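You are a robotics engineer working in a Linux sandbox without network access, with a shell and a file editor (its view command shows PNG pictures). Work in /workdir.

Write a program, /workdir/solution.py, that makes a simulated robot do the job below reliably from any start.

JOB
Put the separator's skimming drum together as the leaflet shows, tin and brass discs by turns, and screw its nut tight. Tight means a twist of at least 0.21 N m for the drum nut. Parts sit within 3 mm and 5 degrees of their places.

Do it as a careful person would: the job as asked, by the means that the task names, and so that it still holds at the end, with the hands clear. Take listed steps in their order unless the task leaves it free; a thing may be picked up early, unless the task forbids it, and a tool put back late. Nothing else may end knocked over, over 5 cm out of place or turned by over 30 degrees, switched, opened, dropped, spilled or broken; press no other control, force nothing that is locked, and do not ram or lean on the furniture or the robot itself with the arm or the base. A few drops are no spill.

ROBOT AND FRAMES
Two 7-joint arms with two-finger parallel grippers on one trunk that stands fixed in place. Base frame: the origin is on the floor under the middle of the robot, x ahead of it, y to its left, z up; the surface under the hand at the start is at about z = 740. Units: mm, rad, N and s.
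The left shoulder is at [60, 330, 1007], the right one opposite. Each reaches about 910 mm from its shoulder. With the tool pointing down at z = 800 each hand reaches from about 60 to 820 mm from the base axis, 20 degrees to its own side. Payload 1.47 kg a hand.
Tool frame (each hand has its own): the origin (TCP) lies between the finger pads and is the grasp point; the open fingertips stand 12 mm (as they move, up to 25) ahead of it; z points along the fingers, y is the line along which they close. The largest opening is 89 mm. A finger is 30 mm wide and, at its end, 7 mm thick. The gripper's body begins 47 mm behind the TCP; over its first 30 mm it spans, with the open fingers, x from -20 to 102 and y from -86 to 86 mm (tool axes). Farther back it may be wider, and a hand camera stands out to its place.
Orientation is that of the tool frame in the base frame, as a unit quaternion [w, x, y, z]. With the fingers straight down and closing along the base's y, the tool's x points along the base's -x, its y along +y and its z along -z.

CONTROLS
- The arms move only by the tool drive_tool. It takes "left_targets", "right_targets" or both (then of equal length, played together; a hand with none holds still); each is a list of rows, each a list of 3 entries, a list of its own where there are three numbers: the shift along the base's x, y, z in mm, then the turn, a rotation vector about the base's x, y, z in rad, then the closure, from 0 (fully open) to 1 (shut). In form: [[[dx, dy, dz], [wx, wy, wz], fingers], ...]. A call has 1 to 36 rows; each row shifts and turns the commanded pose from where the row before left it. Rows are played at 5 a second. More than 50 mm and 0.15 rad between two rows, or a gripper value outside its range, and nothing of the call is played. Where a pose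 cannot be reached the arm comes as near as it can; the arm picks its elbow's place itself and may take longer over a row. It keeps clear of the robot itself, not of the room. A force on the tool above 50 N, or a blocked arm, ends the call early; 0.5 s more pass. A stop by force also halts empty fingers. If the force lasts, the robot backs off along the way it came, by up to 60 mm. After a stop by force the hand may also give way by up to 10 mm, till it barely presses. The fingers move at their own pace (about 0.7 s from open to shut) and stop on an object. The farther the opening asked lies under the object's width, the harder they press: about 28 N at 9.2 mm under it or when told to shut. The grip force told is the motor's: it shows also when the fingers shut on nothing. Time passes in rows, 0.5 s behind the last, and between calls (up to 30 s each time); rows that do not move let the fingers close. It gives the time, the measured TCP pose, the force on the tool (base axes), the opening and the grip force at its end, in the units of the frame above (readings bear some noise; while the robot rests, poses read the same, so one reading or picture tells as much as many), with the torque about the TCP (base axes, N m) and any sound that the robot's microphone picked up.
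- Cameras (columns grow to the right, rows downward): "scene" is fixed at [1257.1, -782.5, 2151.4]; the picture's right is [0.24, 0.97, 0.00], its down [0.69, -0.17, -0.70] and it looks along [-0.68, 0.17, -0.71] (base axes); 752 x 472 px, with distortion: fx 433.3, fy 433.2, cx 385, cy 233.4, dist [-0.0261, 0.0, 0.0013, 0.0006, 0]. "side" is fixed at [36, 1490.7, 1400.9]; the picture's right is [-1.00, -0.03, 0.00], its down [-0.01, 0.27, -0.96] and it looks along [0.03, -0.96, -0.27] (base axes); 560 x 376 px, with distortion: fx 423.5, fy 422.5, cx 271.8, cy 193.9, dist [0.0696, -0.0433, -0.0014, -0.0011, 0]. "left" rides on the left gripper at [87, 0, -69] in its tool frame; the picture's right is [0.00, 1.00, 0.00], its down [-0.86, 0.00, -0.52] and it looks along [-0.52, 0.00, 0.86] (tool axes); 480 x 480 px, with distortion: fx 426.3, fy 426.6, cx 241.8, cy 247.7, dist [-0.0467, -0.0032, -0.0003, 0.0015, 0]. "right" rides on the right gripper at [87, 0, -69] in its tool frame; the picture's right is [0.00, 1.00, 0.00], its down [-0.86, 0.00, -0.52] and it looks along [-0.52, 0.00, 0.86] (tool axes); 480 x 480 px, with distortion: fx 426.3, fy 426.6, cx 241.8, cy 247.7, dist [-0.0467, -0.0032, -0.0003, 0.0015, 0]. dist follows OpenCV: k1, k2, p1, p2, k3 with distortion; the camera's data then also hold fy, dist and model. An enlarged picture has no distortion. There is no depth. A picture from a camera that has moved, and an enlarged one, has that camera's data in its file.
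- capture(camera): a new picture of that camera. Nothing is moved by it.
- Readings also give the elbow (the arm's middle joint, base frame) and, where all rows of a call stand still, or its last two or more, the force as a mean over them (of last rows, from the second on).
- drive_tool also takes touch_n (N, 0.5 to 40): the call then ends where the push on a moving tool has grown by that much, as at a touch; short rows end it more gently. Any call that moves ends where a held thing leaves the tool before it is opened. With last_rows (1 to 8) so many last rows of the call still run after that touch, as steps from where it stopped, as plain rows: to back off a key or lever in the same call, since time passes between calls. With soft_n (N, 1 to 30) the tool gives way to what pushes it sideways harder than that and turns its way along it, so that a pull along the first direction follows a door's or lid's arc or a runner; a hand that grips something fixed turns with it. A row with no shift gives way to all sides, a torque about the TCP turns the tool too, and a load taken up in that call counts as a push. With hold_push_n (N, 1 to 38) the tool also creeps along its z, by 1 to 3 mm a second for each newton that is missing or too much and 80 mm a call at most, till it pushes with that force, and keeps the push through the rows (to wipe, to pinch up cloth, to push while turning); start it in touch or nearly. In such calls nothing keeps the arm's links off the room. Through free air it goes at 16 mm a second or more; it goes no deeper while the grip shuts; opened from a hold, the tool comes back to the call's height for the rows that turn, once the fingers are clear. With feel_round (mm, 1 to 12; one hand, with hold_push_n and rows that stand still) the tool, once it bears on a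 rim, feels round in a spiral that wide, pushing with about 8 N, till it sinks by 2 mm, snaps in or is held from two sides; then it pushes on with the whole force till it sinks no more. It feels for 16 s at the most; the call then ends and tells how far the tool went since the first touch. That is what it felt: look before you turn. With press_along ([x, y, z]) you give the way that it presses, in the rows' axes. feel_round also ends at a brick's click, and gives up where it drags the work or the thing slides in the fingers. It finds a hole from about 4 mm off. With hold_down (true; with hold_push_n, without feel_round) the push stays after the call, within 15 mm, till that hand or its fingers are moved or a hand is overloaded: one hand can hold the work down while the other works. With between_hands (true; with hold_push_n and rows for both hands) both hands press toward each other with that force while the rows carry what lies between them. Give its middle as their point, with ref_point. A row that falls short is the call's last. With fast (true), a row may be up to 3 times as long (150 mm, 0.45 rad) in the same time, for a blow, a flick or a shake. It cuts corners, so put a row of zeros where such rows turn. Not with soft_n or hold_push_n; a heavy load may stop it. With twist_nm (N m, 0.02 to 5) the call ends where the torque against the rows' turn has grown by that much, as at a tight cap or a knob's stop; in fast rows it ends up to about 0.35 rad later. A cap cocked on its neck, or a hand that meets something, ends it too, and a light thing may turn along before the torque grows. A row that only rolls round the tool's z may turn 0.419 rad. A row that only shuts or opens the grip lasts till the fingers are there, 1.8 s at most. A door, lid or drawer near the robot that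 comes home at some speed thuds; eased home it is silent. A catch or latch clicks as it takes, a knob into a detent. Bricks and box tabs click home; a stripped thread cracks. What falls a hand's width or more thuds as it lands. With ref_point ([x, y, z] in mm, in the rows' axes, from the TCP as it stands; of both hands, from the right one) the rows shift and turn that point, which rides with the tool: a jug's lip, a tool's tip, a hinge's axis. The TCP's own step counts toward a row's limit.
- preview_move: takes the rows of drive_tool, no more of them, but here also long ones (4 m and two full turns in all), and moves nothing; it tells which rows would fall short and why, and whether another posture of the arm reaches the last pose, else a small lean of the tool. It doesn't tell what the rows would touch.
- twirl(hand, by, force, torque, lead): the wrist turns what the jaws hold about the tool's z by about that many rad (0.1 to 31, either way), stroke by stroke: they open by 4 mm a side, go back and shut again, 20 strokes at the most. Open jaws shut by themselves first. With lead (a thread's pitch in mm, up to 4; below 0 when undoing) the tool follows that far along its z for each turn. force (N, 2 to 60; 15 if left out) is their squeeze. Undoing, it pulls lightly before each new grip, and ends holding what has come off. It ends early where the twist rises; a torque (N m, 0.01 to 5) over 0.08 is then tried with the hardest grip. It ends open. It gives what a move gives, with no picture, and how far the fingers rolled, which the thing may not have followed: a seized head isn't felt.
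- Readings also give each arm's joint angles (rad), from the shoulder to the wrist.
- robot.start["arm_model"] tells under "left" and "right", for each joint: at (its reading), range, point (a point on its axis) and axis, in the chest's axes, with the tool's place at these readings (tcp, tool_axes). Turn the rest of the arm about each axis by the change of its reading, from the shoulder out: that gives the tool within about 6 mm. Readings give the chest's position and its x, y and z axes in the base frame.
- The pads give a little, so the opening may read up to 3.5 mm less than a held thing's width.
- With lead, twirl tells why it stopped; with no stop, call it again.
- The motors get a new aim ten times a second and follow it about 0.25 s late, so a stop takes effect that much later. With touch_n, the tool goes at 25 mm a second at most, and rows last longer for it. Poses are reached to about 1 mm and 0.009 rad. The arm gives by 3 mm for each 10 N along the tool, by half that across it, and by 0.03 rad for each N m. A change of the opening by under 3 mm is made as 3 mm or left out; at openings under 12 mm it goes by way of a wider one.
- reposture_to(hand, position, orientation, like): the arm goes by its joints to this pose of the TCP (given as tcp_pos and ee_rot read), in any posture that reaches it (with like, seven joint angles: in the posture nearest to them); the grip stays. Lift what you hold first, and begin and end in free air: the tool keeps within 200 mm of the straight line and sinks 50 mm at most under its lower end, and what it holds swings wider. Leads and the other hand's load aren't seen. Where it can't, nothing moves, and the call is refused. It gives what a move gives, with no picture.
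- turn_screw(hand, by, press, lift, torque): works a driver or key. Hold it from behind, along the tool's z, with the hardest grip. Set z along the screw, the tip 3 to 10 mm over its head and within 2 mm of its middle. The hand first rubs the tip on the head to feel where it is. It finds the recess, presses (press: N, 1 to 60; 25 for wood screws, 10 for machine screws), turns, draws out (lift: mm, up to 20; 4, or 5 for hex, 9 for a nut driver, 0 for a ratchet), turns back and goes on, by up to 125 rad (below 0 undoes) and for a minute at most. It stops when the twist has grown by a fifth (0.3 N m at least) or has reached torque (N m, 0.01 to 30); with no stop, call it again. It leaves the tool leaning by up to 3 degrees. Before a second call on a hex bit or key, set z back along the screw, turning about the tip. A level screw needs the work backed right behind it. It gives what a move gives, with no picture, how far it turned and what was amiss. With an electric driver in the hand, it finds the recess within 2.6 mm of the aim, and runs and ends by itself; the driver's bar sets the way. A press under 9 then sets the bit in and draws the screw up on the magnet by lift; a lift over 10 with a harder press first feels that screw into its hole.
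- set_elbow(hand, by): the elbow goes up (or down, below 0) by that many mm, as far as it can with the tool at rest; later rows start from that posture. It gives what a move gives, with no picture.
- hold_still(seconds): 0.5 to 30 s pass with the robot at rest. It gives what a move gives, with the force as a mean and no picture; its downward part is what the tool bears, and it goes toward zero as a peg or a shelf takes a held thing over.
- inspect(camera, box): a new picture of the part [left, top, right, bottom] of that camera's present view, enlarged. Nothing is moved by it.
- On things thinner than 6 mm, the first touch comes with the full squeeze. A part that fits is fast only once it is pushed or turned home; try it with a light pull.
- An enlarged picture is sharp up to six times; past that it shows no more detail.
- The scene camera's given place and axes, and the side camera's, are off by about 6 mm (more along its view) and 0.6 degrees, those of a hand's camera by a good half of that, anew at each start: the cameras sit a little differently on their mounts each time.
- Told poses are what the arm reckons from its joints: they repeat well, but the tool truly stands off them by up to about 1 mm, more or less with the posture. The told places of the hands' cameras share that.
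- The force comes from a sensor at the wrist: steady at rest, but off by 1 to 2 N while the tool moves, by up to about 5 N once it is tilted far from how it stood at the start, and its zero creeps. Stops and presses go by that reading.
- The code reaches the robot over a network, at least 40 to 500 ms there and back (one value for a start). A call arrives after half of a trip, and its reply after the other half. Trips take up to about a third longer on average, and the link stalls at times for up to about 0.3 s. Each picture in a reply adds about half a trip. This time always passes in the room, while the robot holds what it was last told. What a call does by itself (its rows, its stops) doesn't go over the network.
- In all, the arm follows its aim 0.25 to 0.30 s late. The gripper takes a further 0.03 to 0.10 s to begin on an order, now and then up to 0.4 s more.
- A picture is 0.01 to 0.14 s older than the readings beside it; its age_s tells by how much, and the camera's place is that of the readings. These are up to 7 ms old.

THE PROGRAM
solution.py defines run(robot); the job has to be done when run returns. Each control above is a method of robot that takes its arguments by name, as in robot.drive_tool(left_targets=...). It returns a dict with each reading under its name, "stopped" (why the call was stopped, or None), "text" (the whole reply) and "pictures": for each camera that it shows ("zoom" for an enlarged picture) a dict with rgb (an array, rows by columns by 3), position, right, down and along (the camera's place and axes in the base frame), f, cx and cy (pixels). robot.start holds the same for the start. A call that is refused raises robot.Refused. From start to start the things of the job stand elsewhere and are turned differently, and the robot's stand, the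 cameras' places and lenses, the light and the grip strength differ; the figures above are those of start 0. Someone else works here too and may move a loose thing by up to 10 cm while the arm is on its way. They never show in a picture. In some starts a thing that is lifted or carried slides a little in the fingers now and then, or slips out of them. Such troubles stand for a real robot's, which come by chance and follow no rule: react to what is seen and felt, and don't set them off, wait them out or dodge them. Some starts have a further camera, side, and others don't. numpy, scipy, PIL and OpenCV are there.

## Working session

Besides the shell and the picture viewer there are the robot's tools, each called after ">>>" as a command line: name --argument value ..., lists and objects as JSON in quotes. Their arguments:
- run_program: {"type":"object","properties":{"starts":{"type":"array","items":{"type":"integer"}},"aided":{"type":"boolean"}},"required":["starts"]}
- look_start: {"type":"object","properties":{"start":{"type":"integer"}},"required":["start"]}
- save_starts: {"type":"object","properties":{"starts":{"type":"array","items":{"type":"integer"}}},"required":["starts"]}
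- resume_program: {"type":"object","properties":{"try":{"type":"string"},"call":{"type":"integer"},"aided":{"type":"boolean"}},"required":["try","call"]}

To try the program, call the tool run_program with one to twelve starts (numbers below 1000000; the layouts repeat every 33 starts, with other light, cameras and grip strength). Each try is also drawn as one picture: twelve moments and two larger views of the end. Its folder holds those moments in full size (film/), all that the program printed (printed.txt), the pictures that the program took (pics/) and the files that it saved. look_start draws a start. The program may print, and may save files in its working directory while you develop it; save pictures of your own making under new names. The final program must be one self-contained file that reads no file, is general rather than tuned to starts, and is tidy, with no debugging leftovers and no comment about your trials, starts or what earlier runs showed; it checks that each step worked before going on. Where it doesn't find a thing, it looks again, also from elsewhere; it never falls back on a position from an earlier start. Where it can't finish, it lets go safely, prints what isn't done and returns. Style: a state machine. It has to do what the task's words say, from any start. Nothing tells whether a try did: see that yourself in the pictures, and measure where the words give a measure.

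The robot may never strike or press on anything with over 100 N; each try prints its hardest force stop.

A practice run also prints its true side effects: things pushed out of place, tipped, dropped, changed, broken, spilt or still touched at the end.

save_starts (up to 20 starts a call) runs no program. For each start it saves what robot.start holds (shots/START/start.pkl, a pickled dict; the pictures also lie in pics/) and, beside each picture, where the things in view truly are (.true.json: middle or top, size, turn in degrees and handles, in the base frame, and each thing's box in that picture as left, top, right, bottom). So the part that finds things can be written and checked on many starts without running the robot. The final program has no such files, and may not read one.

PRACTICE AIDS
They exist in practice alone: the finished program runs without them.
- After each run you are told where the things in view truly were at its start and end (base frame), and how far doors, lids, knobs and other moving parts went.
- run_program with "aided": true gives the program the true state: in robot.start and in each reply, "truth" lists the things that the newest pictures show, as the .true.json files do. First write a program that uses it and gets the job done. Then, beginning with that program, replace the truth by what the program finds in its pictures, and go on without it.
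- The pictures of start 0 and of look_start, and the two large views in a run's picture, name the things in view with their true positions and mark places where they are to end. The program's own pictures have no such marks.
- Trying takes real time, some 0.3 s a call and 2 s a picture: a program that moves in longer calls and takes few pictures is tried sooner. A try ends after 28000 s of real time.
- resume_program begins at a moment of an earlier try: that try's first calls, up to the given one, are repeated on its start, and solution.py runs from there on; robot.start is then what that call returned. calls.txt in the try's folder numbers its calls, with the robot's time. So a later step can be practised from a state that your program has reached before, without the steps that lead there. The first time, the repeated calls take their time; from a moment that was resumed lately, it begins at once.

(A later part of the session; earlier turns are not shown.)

```bash
cd /workdir && ls && wc -l src/*.py && cat src/10_motion.py src/25_shapes.py
```

```text
__pycache__
chk.py
col.py
dev.py
devhook.py
e1.py
e2.py
errs.py
explore1.py
explore2.py
kin.py
kin_explore.py
lib.py
mk.sh
mont.py
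nutfit.py
pics
plantest.py
pt.py
refit.py
runs
seq.sh
shots
slides.py
solution.py
src
src_v1
start0
t1.py
t2.py
t3.py
v1.py
v2.py
v3.py
v4.py
v5.py
v6.py
view
vp.py
  153 src/10_motion.py
  285 src/20_vision.py
   45 src/25_shapes.py
   53 src/30_plan.py
  568 src/40_job.py
 1104 total
import contextlib
import itertools
import math
from dataclasses import dataclass, field, replace

import cv2
import numpy as np
from scipy.optimize import least_squares
from scipy.spatial.transform import Rotation

UP = np.array([0.0, 0.0, 1.0])
DOWN = np.diag([-1.0, 1.0, -1.0])
FULL_OPENING = 88.9
PALM, KNUCKLE = 47.0, 21.0   # how far behind the TCP the hand's body and the fingers' links begin


def turn(vector):
    return Rotation.from_rotvec(vector).as_matrix()


def turn_of(matrix):
    return Rotation.from_matrix(matrix).as_rotvec()


def unit(v):
    return v / np.maximum(np.linalg.norm(v, axis=-1, keepdims=True), 1e-9)


def level(v):
    return v * [1, 1, 0]


def apart(a, b):
    """Level distance between two points."""
    return np.linalg.norm(level(a - b), axis=-1)


def angle_between(R1, R2):
    return np.linalg.norm(turn_of(R1 @ R2.T))


def wrap(angle, period=2 * math.pi):
    return (angle + period / 2) % period - period / 2


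def swing(a, b):
    """Rotation vector of the shortest turn from direction a to direction b."""
    return unit(np.cross(a, b)) * math.atan2(np.linalg.norm(np.cross(a, b)), a @ b)


def attitude(yaw, lean=0.0):
    """Tool pointing down, its camera opposite to the heading yaw, its fingers leaning toward that heading."""
    return turn([0, 0, yaw]) @ turn([0, -lean, 0]) @ DOWN


def fingertip(opening):
    """How far the fingertips stand ahead of the TCP at this opening."""
    return 55 * math.sqrt(1 - ((opening - 88.8) / 110 + 0.6448) ** 2) - 30.04


def hand_boxes(opening):
    """The hand as boxes (low and high corner, tool frame); the first six are the fingers and their links."""
    w, t = opening / 2, fingertip(opening)
    finger = np.array([[[-15, w, t - 62], [15, w + 7, t]], [[-13, w, t - 62], [13, w + 17, t - 21]],
                       [[-11, w, -85], [11, w + 42, t - 45]]])
    rest = [[[-27, -50, -150], [27, 50, -47]], [[30, -14, -115], [102, 14, -64]],
            [[-52, -17, -115], [-20, 17, -79]], [[-45, -45, -260], [45, 45, -150]]]
    return np.concatenate([finger, np.sort(finger * [1, -1, 1], axis=1), rest])


class Arm:
    """One arm: moves to absolute poses and keeps its last joint off its limits."""

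    def __init__(self, robot, side):
        self.robot, self.side = robot, side
        self.sign = 1 if side == "left" else -1
        self.reading = robot.start
        model = robot.start["arm_model"][side]
        self.shoulder = np.array(model["point"][0]) + robot.start["chest position"]
        self.closure = 0.0
        camera = robot.start["pictures"][side]
        axes = Rotation.from_matrix(np.array([camera["right"], camera["down"], camera["along"]]).T).as_matrix()
        self.mount = self.R.T @ (camera["position"] - self.p), self.R.T @ axes

    def call(self, control, **arguments):
        self.reading = getattr(self.robot, control)(**arguments)
        return self.reading

    def read(self, name):
        return np.array(self.reading[f"{self.side}_{name}"], float)

    @property
    def p(self):
        return self.read("tcp_pos")

    @property
    def R(self):
        return Rotation.from_quat(self.read("ee_rot")[[1, 2, 3, 0]]).as_matrix()

    @property
    def opening(self):
        return float(self.read("opening"))

    def is_at(self, p, R):
        return np.linalg.norm(self.p - p) < 5 and angle_between(self.R, R) < 0.05

    def look(self):
        picture = self.robot.capture(camera=self.side)["pictures"][self.side]
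        return View(picture, self.p, self.R, self.opening, self.mount)

    def wrist(self, p, R):
        """Shoulder-to-wrist distance, wrist bend, first joint and last joint of the elbow-up posture for a pose."""
        z = R[:, 2]
        flange = p - 247 * z - self.shoulder
        heading = unit(level(flange))
        forearm = unit(heading - 0.45 * UP)
        out = unit(forearm - (forearm @ z) * z)
        roll = math.atan2(out @ R[:, 1], out @ R[:, 0]) * self.sign
        return np.linalg.norm(flange - 76 * out), math.acos(forearm @ z), -self.sign * math.atan2(heading[1], heading[0]), roll

    def can_reach(self, p, R):
        distance, bend, _, roll = self.wrist(p, R)
        return 330 < distance < 641 and bend > 0.45 and abs(roll) < 2.7

    def jump(self, p, R):
        """Go through free air to a pose, taking up the elbow-up posture."""
        distance, bend, first, last = self.wrist(p, R)
        shoulder, elbow = (float(np.interp(distance, [350, 490, 610], angles)) for angles in ([0.0, 0.1, 0.9], [2.4, 1.85, 1.1]))
        quaternion = Rotation.from_matrix(R).as_quat()[[3, 0, 1, 2]]
        with contextlib.suppress(self.robot.Refused):
            self.call("reposture_to", hand=self.side, position=p.tolist(), orientation=quaternion.tolist(),
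                      like=[first, shoulder, 0.0, elbow, 0.0, bend, last])

    def move(self, p=None, R=None, opening=None, step=40.0, rest=0, **guards):
        """Go straight to a pose; gives why the move was stopped, or None."""
        if opening is not None:
            self.closure = float(np.clip(1 - opening / FULL_OPENING, 0, 1))
        p0, R0 = self.p, self.R
        p = p0 if p is None else np.asarray(p, float)
        R = R0 if R is None else R
        tip = swing(R0[:, 2], R[:, 2])
        roll = turn_of((turn(tip) @ R0).T @ R)[2]
        now = self.read("joint angles")[6]
        end = now + wrap(self.wrist(p, turn(tip) @ R0)[3] - now) - self.sign * roll
        roll += self.sign * 2 * math.pi * round((end - self.wrist(p, R)[3]) / (2 * math.pi))
        n = max(1, math.ceil(np.linalg.norm(p - p0) / step), math.ceil(math.hypot(np.linalg.norm(tip), roll) / 0.14))
        path = [turn(tip * i / n) @ R0 @ turn([0, 0, roll * i / n]) for i in range(n + 1)]
        rows = [[((p - p0) / n).tolist(), turn_of(b @ a.T).tolist(), self.closure] for a, b in zip(path, path[1:])]
        rows += [[[0, 0, 0], [0, 0, 0], self.closure]] * rest
        for i in range(0, len(rows), 36):
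            if self.call("drive_tool", **{f"{self.side}_targets": rows[i:i + 36]}, **guards)["stopped"]:
                break
        return self.reading["stopped"]


@dataclass(eq=False)
class Kind:
    name: str
    colour: str
    shape: Shape
    rim: tuple = (0, 0)      # radius and height of the circle by which it is spotted from above
    band: float = 0.0        # height at which the fingers take it
    width: float = 0.0       # opening of the fingers on it
    depth: float = 0.0       # how far the fingertips go past that height where there is room
    reversible: bool = False


CONE = Shape((7.6, 6.5), (11.5, 6.5), (25.5, -9), (27.1, -9), (27.1, -6.4), (12.3, 9), (7.6, 9))
RING = Kind("sealing ring", "red", Shape(*[(30.5 + 2 * math.cos(a), 2 * math.sin(a)) for a in np.arange(16) * math.pi / 8]),
            (30.5, 0), 0, 8.4, 2, True)
TIN = Kind("tin disc", "grey", CONE, (27, -7), -7.7, 54, 6)
BRASS = replace(TIN, name="brass disc", colour="yellow")
DIVIDER = Kind("dividing disc", "blue", Shape((7.6, 2.5), (11.5, 2.5), (25.5, -13), (27.1, -13), (27.1, -10.4), (12.3, 5),
                                              (10.7, 5), (10.7, 13), (7.8, 13)), (27, -11), -11.7, 54, 6)
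HOOD = Kind("drum hood", "grey", Shape((7.6, 21), (14, 21), (31, 4), (31, -29), (32.5, -29), (32.5, 4.8), (15, 21.8),
                                       (15, 28.4), (14.5, 29), (7.6, 29)), (32.5, 5), -6, 65, 10)
NUT = Kind("drum nut", "yellow", Shape((7.25, -6.5), (14.8, -6.5), (14.8, 5.6), (14.35, 6.5), (7.25, 6.5)), (14.7, 6), 0, 29.5, 5, True)
FOOT = Kind("drum foot", "grey", Shape((0, -32.4), (36.8, -32.4), (37.5, -30), (37.5, -20.7), (35.3, -20.7), (33.8, -22.2),
                                       (33.8, -27.5), (27.5, -27.5), (26.3, -25), (21, -25), (12, -15.5), (12, -9.5), (7, -9.5),
                                       (7, 42.5), (4.9, 47.5), (3.8, 47.5), (0, 44)), (37.5, -21))
PEG = Kind("peg", "wood", Shape((0, -17), (10.5, -17), (10.5, 12), (6.3, 12), (6.3, 15), (4.2, 17), (0, 17)))
SOCKET = Kind("socket", "wood", Shape((0, -8), (42, -8), (42, 8), (0, 8)))
DISCS = (TIN, BRASS, DIVIDER)

# The leaflet's order, and the height of each part's middle over the middle of the foot.
STEPS = [(RING, -25.7), *[((TIN, BRASS)[i % 2], -13.7 + 3.85 * i) for i in range(7)], (DIVIDER, 17.2), (HOOD, 5.3), (NUT, 50.0)]
NUT_HOME = 41.0
SPINDLE_TOP = 47.5
BOARD = -48.0
TABLE = -60.0
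LEAFLET = 187.0
PITCH = 1.5
TIGHT = 0.32
SQUEEZE = 9.5
STEEPEST = (-1.4, 0.7)

# Places, from the foot, over which the camera looks for a part.
LOOKOUTS = [(85, -140), (85, 140), (-10, 0), (-50, -230), (-50, 230), (140, 0), (120, -340), (120, 340)]
```

```bash
cd /workdir && cat src/30_plan.py
```

```text
def clearance(p, R, opening, points):
    """Least distance from the hand at a pose to the points, below 0 inside it."""
    boxes = hand_boxes(opening)
    q = (points - p) @ R
    q = q[((q > boxes.min((0, 1)) - 20) & (q < boxes.max((0, 1)) + 20)).all(1), None]
    gap = np.maximum(boxes[:, 0] - q, q - boxes[:, 1])
    return float((np.linalg.norm(np.maximum(gap, 0), axis=2) + np.minimum(gap.max(2), 0)).min(initial=20))


def corners(R, opening):
    """The corners of each of the hand's boxes, from the TCP, with the hand turned as R."""
    boxes = hand_boxes(opening)
    return np.stack([boxes[:, pick, (0, 1, 2)] for pick in itertools.product((0, 1), repeat=3)], 1) @ R.T


def lowest_height(R, opening):
    """How high over a surface the TCP must stay: the fingers may come down to it, the rest of the hand not."""
    heights = corners(R, opening)[..., 2]
    return max(-heights[:6].min(), 7 - heights[6:].min())


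@dataclass(eq=False)
class Grasp:
    arm: Arm
    part: Body
    R: np.ndarray
    wall: int      # for the ring, the side of it that the fingers pinch; 0 for a grip across the part
    floor: float   # height of the surface under the part

    @property
    def opening(self):
        return min(self.part.kind.width + (12 if self.wall else 16), FULL_OPENING)

    @property
    def away(self):
        """The way from which the hand comes: as near to upward as keeps the fingers beside the part."""
        return unit(UP - self.R[2, 1] * self.R[:, 1])

    @property
    def p(self):
        """Where the TCP must be. Of a leaning finger, the lower corner takes the part."""
        kind, R = self.part.kind, self.R
        aside = -R[:, 0] * np.clip(40 * R[2, 0], -7, 7)
        p = self.part.world(kind.band * UP) + self.wall * 28.3 * R[:, 1] - aside + (kind.depth - fingertip(kind.width)) * R[:, 2]
        too_low = self.floor + 1 - p[2] - corners(R, kind.width)[:6, :, 2].min()
        return p + R[:, 2] * max(too_low, 0) / R[2, 2]

    @property
    def tips(self):
        """Height of the fingers' lowest corner."""
        return self.p[2] + corners(self.R, self.part.kind.width)[:6, :, 2].min()
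```

```bash
cd /workdir && cat src/40_job.py
```

```text
class Job:
    """The state machine. Each state is a method that gives the next one."""

    def __init__(self, robot):
        self.robot = robot
        self.arms = [Arm(robot, "left"), Arm(robot, "right")]
        self.arm = None            # the arm that is over the board
        self.foot = None
        self.loose = []            # parts that lie about
        self.pegs = []
        self.rails = []            # where the ring lay
        self.dots = 0.0            # heading of the discs' dots
        self.step = 0
        self.tries = self.jams = 0
        self.failed = []           # attitudes of the hand that did not work at this step
        self.grasp = None
        self.held = None           # the part in the fingers, in the tool frame
        self.caught = None         # the part where it has caught on the spindle or the foot
        self.last_seen = None

    # What is known of the scene

    @property
    def kind(self):
        return STEPS[self.step][0]

    @property
    def top(self):
        return self.foot.p + SPINDLE_TOP * UP

    @property
    def board(self):
        return self.foot.p[2] + BOARD

    @property
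    def place(self):
        return Body(self.kind, self.foot.p + STEPS[self.step][1] * UP)

    @property
    def stack(self):
        return [Body(kind, self.foot.p + height * UP) for kind, height in STEPS[:self.step]]

    def bodies(self, but=None):
        socket = Body(SOCKET, self.foot.p + (BOARD + SOCKET.shape.half) * UP)
        return [b for b in (self.foot, socket, *self.stack, *self.loose, *self.pegs) if b is not but]

    def missing(self):
        """A kind of which fewer parts are known to lie about than are still needed, or None."""
        needed = [kind for kind, _ in STEPS[self.step:]]
        return next((kind for kind in needed if needed.count(kind) > sum(b.kind is kind for b in self.loose)), None)

    def room(self, p, R, opening, points):
        """The hand's clearance from the points and from the leaflet that leans behind the board."""
        x, _, z = (p + corners(R, opening) - self.foot.p).reshape(-1, 3).T
        return min(clearance(p, R, opening, points), ((z - TABLE) - (x - LEAFLET)).min() / math.sqrt(2))

    # Moving about

    def use(self, arm):
        """Make way for one arm over the board."""
        if self.arm not in (None, arm):
            self.park(self.arm)
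        self.arm = arm

    def cruising(self, R):
        """The height at which the hand, turned as R, and what it holds pass over the spindle."""
        if self.foot is None:
            return 0.0
        held = -self.held.carried(0, R).surface[:, 2].min() if self.held else 0
        return self.top[2] + 20 + max(lowest_height(R, 0), held)

    def rise(self, arm, height):
        if arm.p[2] < height - 8:
            arm.move([*arm.p[:2], height], step=25)

    def park(self, arm):
        self.rise(arm, self.cruising(arm.R))
        p, R = arm.shoulder + [490, arm.sign * 70, -10], attitude(math.pi)
        if self.foot is not None:
            arm.move(p, R)
        if self.foot is None or abs(arm.read("joint angles")[2]) > 0.9 or not arm.is_at(p, R):
            arm.jump(p, R)

    def travel(self, p, R, **how):
        """Bring the working arm to a pose, passing over the spindle; gives whether it got there."""
        arm = self.arm
        if apart(p, arm.p) + 100 * angle_between(R, arm.R) > 25:
            height = max(self.cruising(arm.R), self.cruising(R))
            self.rise(arm, height)
            if p[2] < height - 10:
                arm.move([*p[:2], height], R, **how)
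                if not arm.is_at([*p[:2], height], R):
                    return False
        arm.move(p, R, rest=2, **how)
        return arm.is_at(p, R)

    def look_down(self, spot, height, aside=0):
        """A picture from straight above a spot, or to its side, by the arm that is nearest to the spot."""
        self.use(min(self.arms, key=lambda arm: abs(arm.shoulder[1] - spot[1]) - 80 * (arm is self.arm)))
        arm, R = self.arm, attitude(math.pi, -0.54)
        p = np.array([spot[0], spot[1] + aside, height]) - R @ arm.mount[0]
        for _ in range(20):
            if not arm.can_reach(p, R):
                p += 15 * unit(level(arm.shoulder + [560, 0, 0] - p))
        if not self.travel(p, R, opening=FULL_OPENING):
            self.park(arm)
            self.travel(p, R)
        return arm.look()

    def look_at_drum(self):
        self.travel(self.top + 45 * UP, attitude(math.pi), opening=FULL_OPENING)
        return self.arm.look()

    # Finding things

    def spot(self, view, kind, height):
        """The upright things of a kind in a picture from above, whose middles are at about this height."""
        radius, rim = kind.rim
        fits = [fit(Body(kind, p - rim * UP), [view], (3, 10, 0.02)) for p in view.circles(radius, height + rim)]
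        return [b for b in fits if b.quality > 0.5 and view.colour(b) == kind.colour and abs(b.p[2] - height) < 30]

    def confirm(self, body, view, others=()):
        """The fitted body, a disc turned by its dots, or None if the picture doesn't bear it out."""
        if body.quality < 0.5 or view.colour(body, others) != body.kind.colour:
            return None
        if body.kind in DISCS and body.tilt < 0.4:
            bearing = dot_bearing(body, view, others)
            return None if bearing is None else replace(body, R=body.R @ turn(bearing * UP))
        return body

    def follow(self, body, view, doubt, others=()):
        """The body's pose in a new picture, or None if it is not there."""
        return self.confirm(fit(body, [view], doubt, others), view, others)

    def examine(self, kind, places):
        """Look closely, from two sides, for a part that may lie any way up near one of the places."""
        views = [self.look_down(places[0], self.board + 245, aside) for aside in (-55, 55)]
        others = self.bodies()
        body = max((fit_any_way(kind, p, views, others) for p in places), key=lambda b: b.quality)
        if body.quality < 0.58 or body.surface[:, 2].min() < self.foot.p[2] + TABLE - 6:
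            return None
        if any(np.linalg.norm(body.p - b.p) < 10 for b in self.loose):
            return None
        return self.confirm(body, views[1], others) or self.confirm(body, views[0], others)

    def track_foot(self, view, part):
        for doubt in ((2, 1.5, 0), (8, 1.5, 0)):
            found = fit(self.foot, [view], doubt, [*self.stack, part])
            if found.quality > 0.55 and abs(found.p[2] - self.foot.p[2]) < 4:
                self.foot = Body(FOOT, found.p)
                return

    def calibrate(self, arm):
        """Find how the camera sits on the hand, from views of the foot and a touch on its spindle."""
        self.use(arm)
        views = []
        for height, yaw in ((120, 180), (55, 100), (55, 180), (55, 260)):
            self.travel(self.top + height * UP, attitude(math.radians(yaw)), opening=FULL_OPENING)
            views.append(arm.look())
        marks, mount, foot = np.array([SPINDLE_TOP * UP, FOOT.rim[1] * UP]), arm.mount, self.foot.p

        def mounted(x):
            return mount[0] + x[:3], mount[1] @ turn(x[3:6])

        def misfit(x, pixels, touched):
            errors = [x[:3] / 4, x[3:6] / 0.007, [(foot[2] + x[8] - touched) / 0.1 if touched else 0]]
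            for view, seen in zip(views, pixels):
                view.set_mount(mounted(x))
                errors.append((view.project(foot + x[6:] + marks) - seen).ravel() * 1.5)
            return np.concatenate(errors)

        x, touched = np.zeros(9), None
        for doubt in ((6, 8, 0), (1.5, 1.5, 0), (0.7, 0.7, 0)):
            if doubt[0] < 1:
                self.travel(self.top + (fingertip(0) + 14) * UP, attitude(math.pi), opening=0)
                stopped = arm.move(arm.p - 34 * UP, step=2, touch_n=2.5)
                touched = arm.p[2] - fingertip(0) - SPINDLE_TOP
                arm.move(arm.p + 35 * UP)
                if not stopped:
                    return False
            fits = [fit(Body(FOOT, foot + x[6:]), [view], doubt) for view in views]
            pixels = [view.project(b.p + marks) for view, b in zip(views, fits)]
            x = least_squares(misfit, x, args=(pixels, touched), loss="soft_l1").x
            error = np.abs(misfit(x, pixels, touched)[7:]).max()
            if error > 8:
                return False
            self.foot = Body(FOOT, foot + x[6:])
        arm.mount = mounted(x)
        return error < 4 and min(b.quality for b in fits) > 0.5

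    # The part in the hand

    def holding(self):
        return self.arm.opening > max(self.kind.width - SQUEEZE, 0) + 3

    def measure_held(self, view):
        """Measure how the part sits in the fingers; gives how far it has slid, or None if it can't be made out."""
        before = self.held.carried(view.p, view.R)
        seen = self.follow(before, view, (2.5, 2.5, 0.07)) or self.confirm(fit_any_way(self.kind, before.p, [view], ()), view)
        if seen is None:
            return None
        self.held = seen.relative(view.p, view.R)
        return np.linalg.norm(seen.p - before.p) + 20 * np.linalg.norm(seen.axis - before.axis)

    def fitting_pose(self, arm, held, R, gap=None):
        """The hand's pose with the held part in its place, or by a gap over the spindle; None if there is none."""
        if held.axis[2] > -math.cos(0.55):
            return None
        R = turn(swing(R @ held.axis, UP)) @ R
        turns = np.radians(np.arange(-180, 180, 15))
        if held.kind in DISCS:
            dot = R @ held.R[:, 0]
            turns = wrap(self.dots - math.atan2(dot[1], dot[0]) + np.radians([0, 120, 240]))
        for yaw in sorted(turns, key=abs):
            turned = turn(yaw * UP) @ R
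            p = self.place.p - turned @ held.p
            if all(arm.can_reach(p + z * UP, turned) for z in (0, 90)):
                return p if gap is None else self.top + (gap + held.shape.half) * UP - turned @ held.p, turned
        return None

    # Planning

    def plan_grasp(self, part):
        """The best way to take a part: so that it can go on the spindle at once, or else be set down upright."""
        points = np.concatenate([b.surface for b in self.bodies(but=part)])
        floor = self.board if part.surface[:, 2].min() > self.board - 7 else self.foot.p[2] + TABLE
        frame = turn(swing(UP, part.axis))
        options = []
        for lean, yaw in itertools.product(np.arange(-26, 26) * 0.12, np.radians(np.arange(0, 360, 15))):
            R = frame @ attitude(yaw, lean)
            slant = math.acos(np.clip(-R[2, 2], -1, 1))
            if slant < 1.0:
                cost = 10 * abs(lean) if abs(lean) < 0.5 else 12 + 20 * max(0, STEEPEST[0] - lean, lean - STEEPEST[1])
                cost += 3 * slant + 10 * abs(R[2, 1]) - 0.5 * R[0, 0] + 6 * sum(angle_between(R, F) < 0.4 for F in self.failed)
                options += [(cost + apart(part.p, arm.shoulder) / 100, Grasp(arm, part, R, wall, floor))
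                            for arm in self.arms for wall in ((-1, 1) if part.kind is RING else (0,))]
        best, least = None, math.inf
        for cost, grasp in sorted(options, key=lambda option: option[0]):
            if cost > least:
                break
            arm, p, R = grasp.arm, grasp.p, grasp.R
            if p[2] < floor + lowest_height(R, grasp.opening) or not all(arm.can_reach(p + z * UP, R) for z in (0, 100)):
                continue
            room = min(self.room(p + back * grasp.away, R, grasp.opening, points) for back in (0, 25))
            cost += max(0, 14 - room) ** 2 / 25 + 8 * (self.fitting_pose(arm, part.relative(p, R), R) is None)
            if room > 1 and cost < least:
                best, least = grasp, cost
        return best

    def plan_set_down(self):
        """The hand's pose that sets the held part on a free spot of the board, as upright as may be; or None."""
        arm, held = self.arm, self.held
        points = np.concatenate([b.surface for b in self.bodies()])
        lean = np.clip(math.atan2(-held.axis[0], -held.axis[2]), *STEEPEST)
        best, least = None, math.inf
        for x, y in itertools.product(range(-60, 141, 20), range(-240, 241, 30)):
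            spot = self.foot.p + [x, y, BOARD]
            free = min([apart(points, spot).min(), *(apart(p, spot) - 35 for p in self.rails)]) - held.shape.radius
            for yaw in np.radians(np.arange(0, 360, 20)) if free > 12 else ():
                R = attitude(yaw, lean)
                part = held.carried(0, R)
                p = spot - level(part.p) + max(-part.surface[:, 2].min(), lowest_height(R, FULL_OPENING)) * UP
                cost = max(0, 40 - free) / 4 + apart(spot, arm.p) / 100 + angle_between(R, arm.R)
                cost += 6 * sum(angle_between(R, F) < 0.4 for F in self.failed)
                if cost < least and all(arm.can_reach(p + z * UP, R) for z in (0, 120)):
                    room = self.room(p, R, held.kind.width + 16, points)
                    if room > 5 and cost + (20 - room) / 2 < least:
                        best, least = (p, R), cost + (20 - room) / 2
        return best

    # The states

    def start(self):
        for arm in self.arms:
            self.park(arm)
        return self.find_foot

    def find_foot(self):
        for spot in ((660, 30), (660, 230), (660, -200), (500, -100), (500, 150)):
            feet = self.spot(self.look_down(spot, 1160), FOOT, 800)
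            if feet:
                self.foot = Body(FOOT, max(feet, key=lambda b: b.quality).p)
                if all(self.calibrate(arm) or self.calibrate(arm) for arm in self.arms):
                    return self.survey
        return self.give_up

    def survey(self):
        """Find the parts that stand on the board."""
        found = []
        for lookout in LOOKOUTS[:2]:
            view = self.look_down(self.foot.p[:2] + lookout, self.board + 400)
            for kind, height in ((RING, 10), (TIN, 23), (BRASS, 23), (DIVIDER, 27), (HOOD, 29), (NUT, 7)):
                found += filter(None, (self.follow(b, view, (1, 2, 0.02)) for b in self.spot(view, kind, self.board + height)))
        for body in sorted(found, key=lambda b: -b.quality):
            if all(apart(body.p, b.p) > 0.8 * (body.shape.radius + b.shape.radius) for b in (self.foot, *self.loose)):
                self.loose.append(body)
        discs = [b for b in self.loose if b.kind in DISCS]
        headings = np.array([math.atan2(b.R[1, 0], b.R[0, 0]) for b in discs])
        self.dots = min(headings, key=lambda h: np.abs(wrap(headings - h, 2 * math.pi / 3)).sum(), default=0.0)
        self.pegs = [Body(PEG, level(b.p) + (self.board + PEG.shape.half) * UP) for b in discs]
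        self.rails = [b.p for b in self.loose if b.kind is RING]
        self.last_seen = self.foot.p
        return self.choose

    def search(self):
        """Look from one place after another for a part that is missing, whichever way it lies."""
        kind = self.missing()
        for spot in (self.last_seen, *(self.foot.p[:2] + lookout for lookout in LOOKOUTS)):
            view, others = self.look_down(spot, self.board + 400), self.bodies()
            places = [p for p in view.patches(kind, self.board + 15)
                      if p[0] < self.foot.p[0] + LEAFLET + 30 and all(apart(p, b.p) > 12 for b in self.loose)]
            leads = [fit_any_way(kind, p, [view], others) for p in places[:12]]
            leads = [b for b in leads if b.quality > 0.45 and view.colour(b, others) == kind.colour]
            for lead in sorted(leads, key=lambda b: -b.quality)[:2]:
                body = self.examine(kind, [lead.p])
                if body:
                    return self.take_stock(body)
        return self.give_up

    def take_stock(self, body):
        """The state that deals with a part that has been found."""
        mouth = body.world(body.shape.mouth * UP)
        on_spindle = mouth[2] < self.top[2] + 3 and apart(mouth, self.top) < body.shape.hole
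        if on_spindle and body.kind is self.kind and body.kind is not NUT and body.tilt < 1.3:
            self.caught = body
            return self.nudge
        self.loose.append(body)
        return self.choose

    def choose(self):
        """Choose the next part and how to take it."""
        self.tries += 1
        if self.tries > 16:
            return self.give_up
        if self.missing():
            return self.search
        parts = sorted((b for b in self.loose if b.kind is self.kind), key=lambda b: apart(b.p, self.foot.p))
        for part in sorted(parts, key=lambda b: any(apart(b.p, peg.p) < 5 for peg in self.pegs)):
            self.grasp = self.plan_grasp(part)
            if self.grasp:
                return self.approach
        self.loose.remove(parts[0])
        self.last_seen = parts[0].p
        return self.choose

    def approach(self):
        """Come down over the part in stages, and see at each that it is still where it was."""
        grasp, part = self.grasp, self.grasp.part
        self.use(grasp.arm)
        hover = part.surface[:, 2].max() - grasp.tips + 12
        for back, leeway in ((max(self.cruising(grasp.R) - 9 - grasp.p[2], hover + 30), 8), (hover, 4)):
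            if not self.travel(grasp.p + back * grasp.away, grasp.R, opening=grasp.opening):
                self.failed.append(grasp.R)
                self.park(self.arm)
                return self.choose
            seen = self.follow(part, self.arm.look(), (3, 3, 0.04), self.bodies(but=part))
            self.last_seen = part.p
            if seen is None:
                self.loose.remove(part)
                return self.choose
            moved = np.linalg.norm(seen.p - part.p) + 20 * np.linalg.norm(seen.axis - part.axis)
            part.p, part.R = seen.p, seen.R
            if moved > leeway:
                return self.choose
        return self.grip

    def grip(self):
        """Put the fingers round the part, feeling for the surface under a flat one, and shut them."""
        arm, grasp, kind = self.arm, self.grasp, self.kind
        p = grasp.p
        arm.move(p + ((arm.p - p) @ grasp.away) * grasp.away, grasp.R)
        if kind is RING or grasp.tips < grasp.floor + 2:
            if not arm.move(p + 5 * grasp.away, touch_n=4):
                arm.move(p - 4 * grasp.away, step=1, touch_n=2)
            p = arm.p + 0.4 * UP
        else:
            arm.move(p, rest=2, touch_n=4)
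        if arm.p[2] < grasp.p[2] + 3.5:
            arm.move(p, opening=kind.width - SQUEEZE, rest=3)
            if abs(arm.opening - kind.width) < 5.5:
                self.held = grasp.part.relative(arm.p, arm.R)
                self.loose.remove(grasp.part)
                return self.lift
            arm.move(opening=grasp.opening, rest=2)
        self.failed.append(grasp.R)
        arm.move(arm.p + 40 * grasp.away)
        return self.choose

    def lift(self):
        arm = self.arm
        arm.move(arm.p + 30 * UP, step=15)
        if self.holding():
            self.rise(arm, self.cruising(arm.R) - 8)
        return self.carry if self.holding() else self.lost

    def carry(self):
        """Bring the part beside the spindle's top, where the camera sees both."""
        arm = self.arm
        pose = self.fitting_pose(arm, self.held, arm.R, gap=14)
        if pose is None:
            return self.set_down
        p, R = pose[0] - 40 * unit(level(pose[1][:, 0])), pose[1]
        arm.move(p, R, step=30, rest=2)
        if not self.holding():
            return self.lost
        view = arm.look()
        if self.measure_held(view) is None:
            return self.set_down
        self.track_foot(view, self.held.carried(view.p, view.R))
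        return self.align

    def align(self):
        """Bring the part square over the spindle, till a picture shows that it has not slid meanwhile."""
        arm = self.arm
        for _ in range(4):
            pose = self.fitting_pose(arm, self.held, arm.R, gap=6)
            if pose is None:
                break
            arm.move(*pose, step=15, rest=2)
            if not self.holding():
                return self.lost
            slid = self.measure_held(arm.look())
            if slid is None or not arm.is_at(*pose):
                break
            if slid < 1.2 and self.fitting_pose(arm, self.held, arm.R):
                return self.insert
        return self.set_down

    def insert(self):
        """Lower the part along the spindle, as far as the hand has room, giving way to what is felt sideways."""
        arm, kind = self.arm, self.kind
        p, R = self.fitting_pose(arm, self.held, arm.R)
        p += min(self.jams, 1) * 1.5 * turn(2.4 * self.jams * UP)[:, 0]
        entered = p[2] + self.top[2] - 8 - self.place.p[2] - kind.shape.mouth
        deepest = self.top[2] - (KNUCKLE if kind is RING else PALM) + 3 + 40 * abs(R[2, 0])
        p[2] = max(p[2] + (4 if kind in DISCS else -1), deepest)
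        if np.abs(p - arm.p)[:2].max() > 0.6:
            arm.move([*p[:2], arm.p[2]], R, rest=1)
        free = arm.read("force")
        for _ in range(4):
            entering = kind is not RING and p[2] < entered < arm.p[2] - 3
            arm.move([*p[:2], entered if entering else p[2]], R, step=4, rest=2, touch_n=10 if entering else 5)
            if not self.holding():
                return self.lost
            if arm.p[2] < p[2] + 3.5:
                return self.release
            push = level(arm.read("force") - free)
            if np.linalg.norm(push) > 1.2:
                p += unit(push) * min(0.3 + 0.15 * np.linalg.norm(push), 1.5)
                arm.move([*p[:2], arm.p[2]], R, rest=1)
        self.jams += 1
        return self.lift if self.jams < 10 else self.give_up

    def let_go(self):
        arm = self.arm
        self.last_seen, self.held = self.held.carried(arm.p, arm.R).p, None
        arm.move(opening=max(arm.opening, self.kind.width) + (6 if self.kind is RING else 10), rest=2)
        self.rise(arm, self.cruising(arm.R))

    def release(self):
        self.let_go()
        return self.check

    def lost(self):
        """The part has left the fingers."""
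        self.let_go()
        return self.check if apart(self.last_seen, self.top) < 30 else self.choose

    def set_down(self):
        """Set the held part on the board, to take it afresh."""
        arm = self.arm
        for _ in range(4):
            pose = self.plan_set_down()
            if pose is None or not self.holding():
                break
            if self.travel(pose[0] + 25 * UP, pose[1]):
                arm.move(pose[0], step=3, rest=1, touch_n=3)
                break
            self.failed.append(pose[1])
        self.let_go()
        return self.choose

    def check(self):
        """See that the part sits in its place."""
        view = self.look_at_drum()
        self.track_foot(view, self.place)
        place = self.place
        seen = self.follow(place, view, (1.5, 1.5, 0.04), [self.foot])
        if seen and apart(seen.p, place.p) < 2.3 and abs(seen.p[2] - place.p[2]) < 2.8 and seen.tilt < (0.15 if self.kind is NUT else 0.05):
            if self.kind is NUT:
                return self.screw
            self.step, self.tries, self.jams, self.failed = self.step + 1, 0, 0, []
            return self.choose
        seen = seen or self.examine(self.kind, [place.p + 5 * UP, self.top - 10 * UP])
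        return self.take_stock(seen) if seen else self.choose

    def nudge(self):
        """Free a part that has caught, with the edge of the shut fingers."""
        self.tries += 1
        part = self.caught
        if self.tries > 16:
            return self.give_up
        if part.kind in DISCS or part.tilt > 0.35:
            out = -unit(level(part.axis))
            end = level(self.foot.p + 17 * out) + (part.world(part.shape.mouth * UP)[2] - 4) * UP
            begin = level(end) + (part.surface[:, 2].max() + 6) * UP
        else:
            bottom = part.world(-part.shape.half * UP)
            out = unit(level(bottom - self.foot.p))
            end = self.foot.p + (part.shape.radius + 0.3) * out + (FOOT.rim[1] + 1.2 + 0.5 * (self.tries % 3)) * UP
            begin = end + (apart(bottom, self.foot.p) + 5) * out
        tcp = 15 * out + fingertip(0) * UP
        for arm, sign in itertools.product(sorted(self.arms, key=lambda arm: arm is not self.arm), (1, -1)):
            R = attitude(math.atan2(sign * out[1], sign * out[0]))
            if arm.can_reach(begin + tcp, R) and arm.can_reach(begin + tcp + 60 * UP, R):
                self.use(arm)
                if self.travel(begin + tcp + 25 * UP, R, opening=0) and not arm.move(begin + tcp, rest=1, touch_n=3):
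                    arm.move(end + tcp, step=1.5, rest=2, touch_n=4)
                    arm.move(begin + tcp)
                self.rise(arm, self.cruising(R))
                break
        return self.check

    def screw(self):
        """Run the nut down and tighten it, looking between the runs how far it has come."""
        arm, nut = self.arm, self.place
        resists, torque = False, TIGHT
        for _ in range(12):
            view = self.look_at_drum()
            self.track_foot(view, nut)
            nut = self.follow(nut, view, (1.5, 3, 0.03), [self.foot])
            if nut is None:
                return self.check
            home = nut.p[2] < self.foot.p[2] + NUT_HOME + 2.5
            if resists and home:
                self.step += 1
                return self.finish
            p = level(self.foot.p) + (nut.p[2] - 3 + fingertip(NUT.width)) * UP
            arm.move(p + 12 * UP, opening=NUT.width + 14, rest=1)
            arm.move(p, rest=2, touch_n=4)
            way = -0.4 if resists else 1
            stopped = arm.call("twirl", hand=arm.side, by=14 * way, force=15, torque=torque, lead=math.copysign(PITCH, way))["stopped"]
            resists = way > 0 and "torque" in (stopped or "")
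            if home and not resists:
                torque = max(torque - 0.03, 0.25)
            nut.p[2] += arm.p[2] - p[2]
            arm.move(opening=NUT.width + 14, rest=1)
            self.rise(arm, self.cruising(arm.R))
        return self.give_up

    def give_up(self):
        if self.held:
            self.rise(self.arm, self.cruising(self.arm.R))
            self.set_down()
        print("Not done:", ", ".join(kind.name for kind, _ in STEPS[self.step:]), "and tightening the nut")
        return self.finish

    def finish(self):
        if self.arm:
            self.park(self.arm)


def run(robot):
    state = Job(robot).start
    while state:
        state = state()
```

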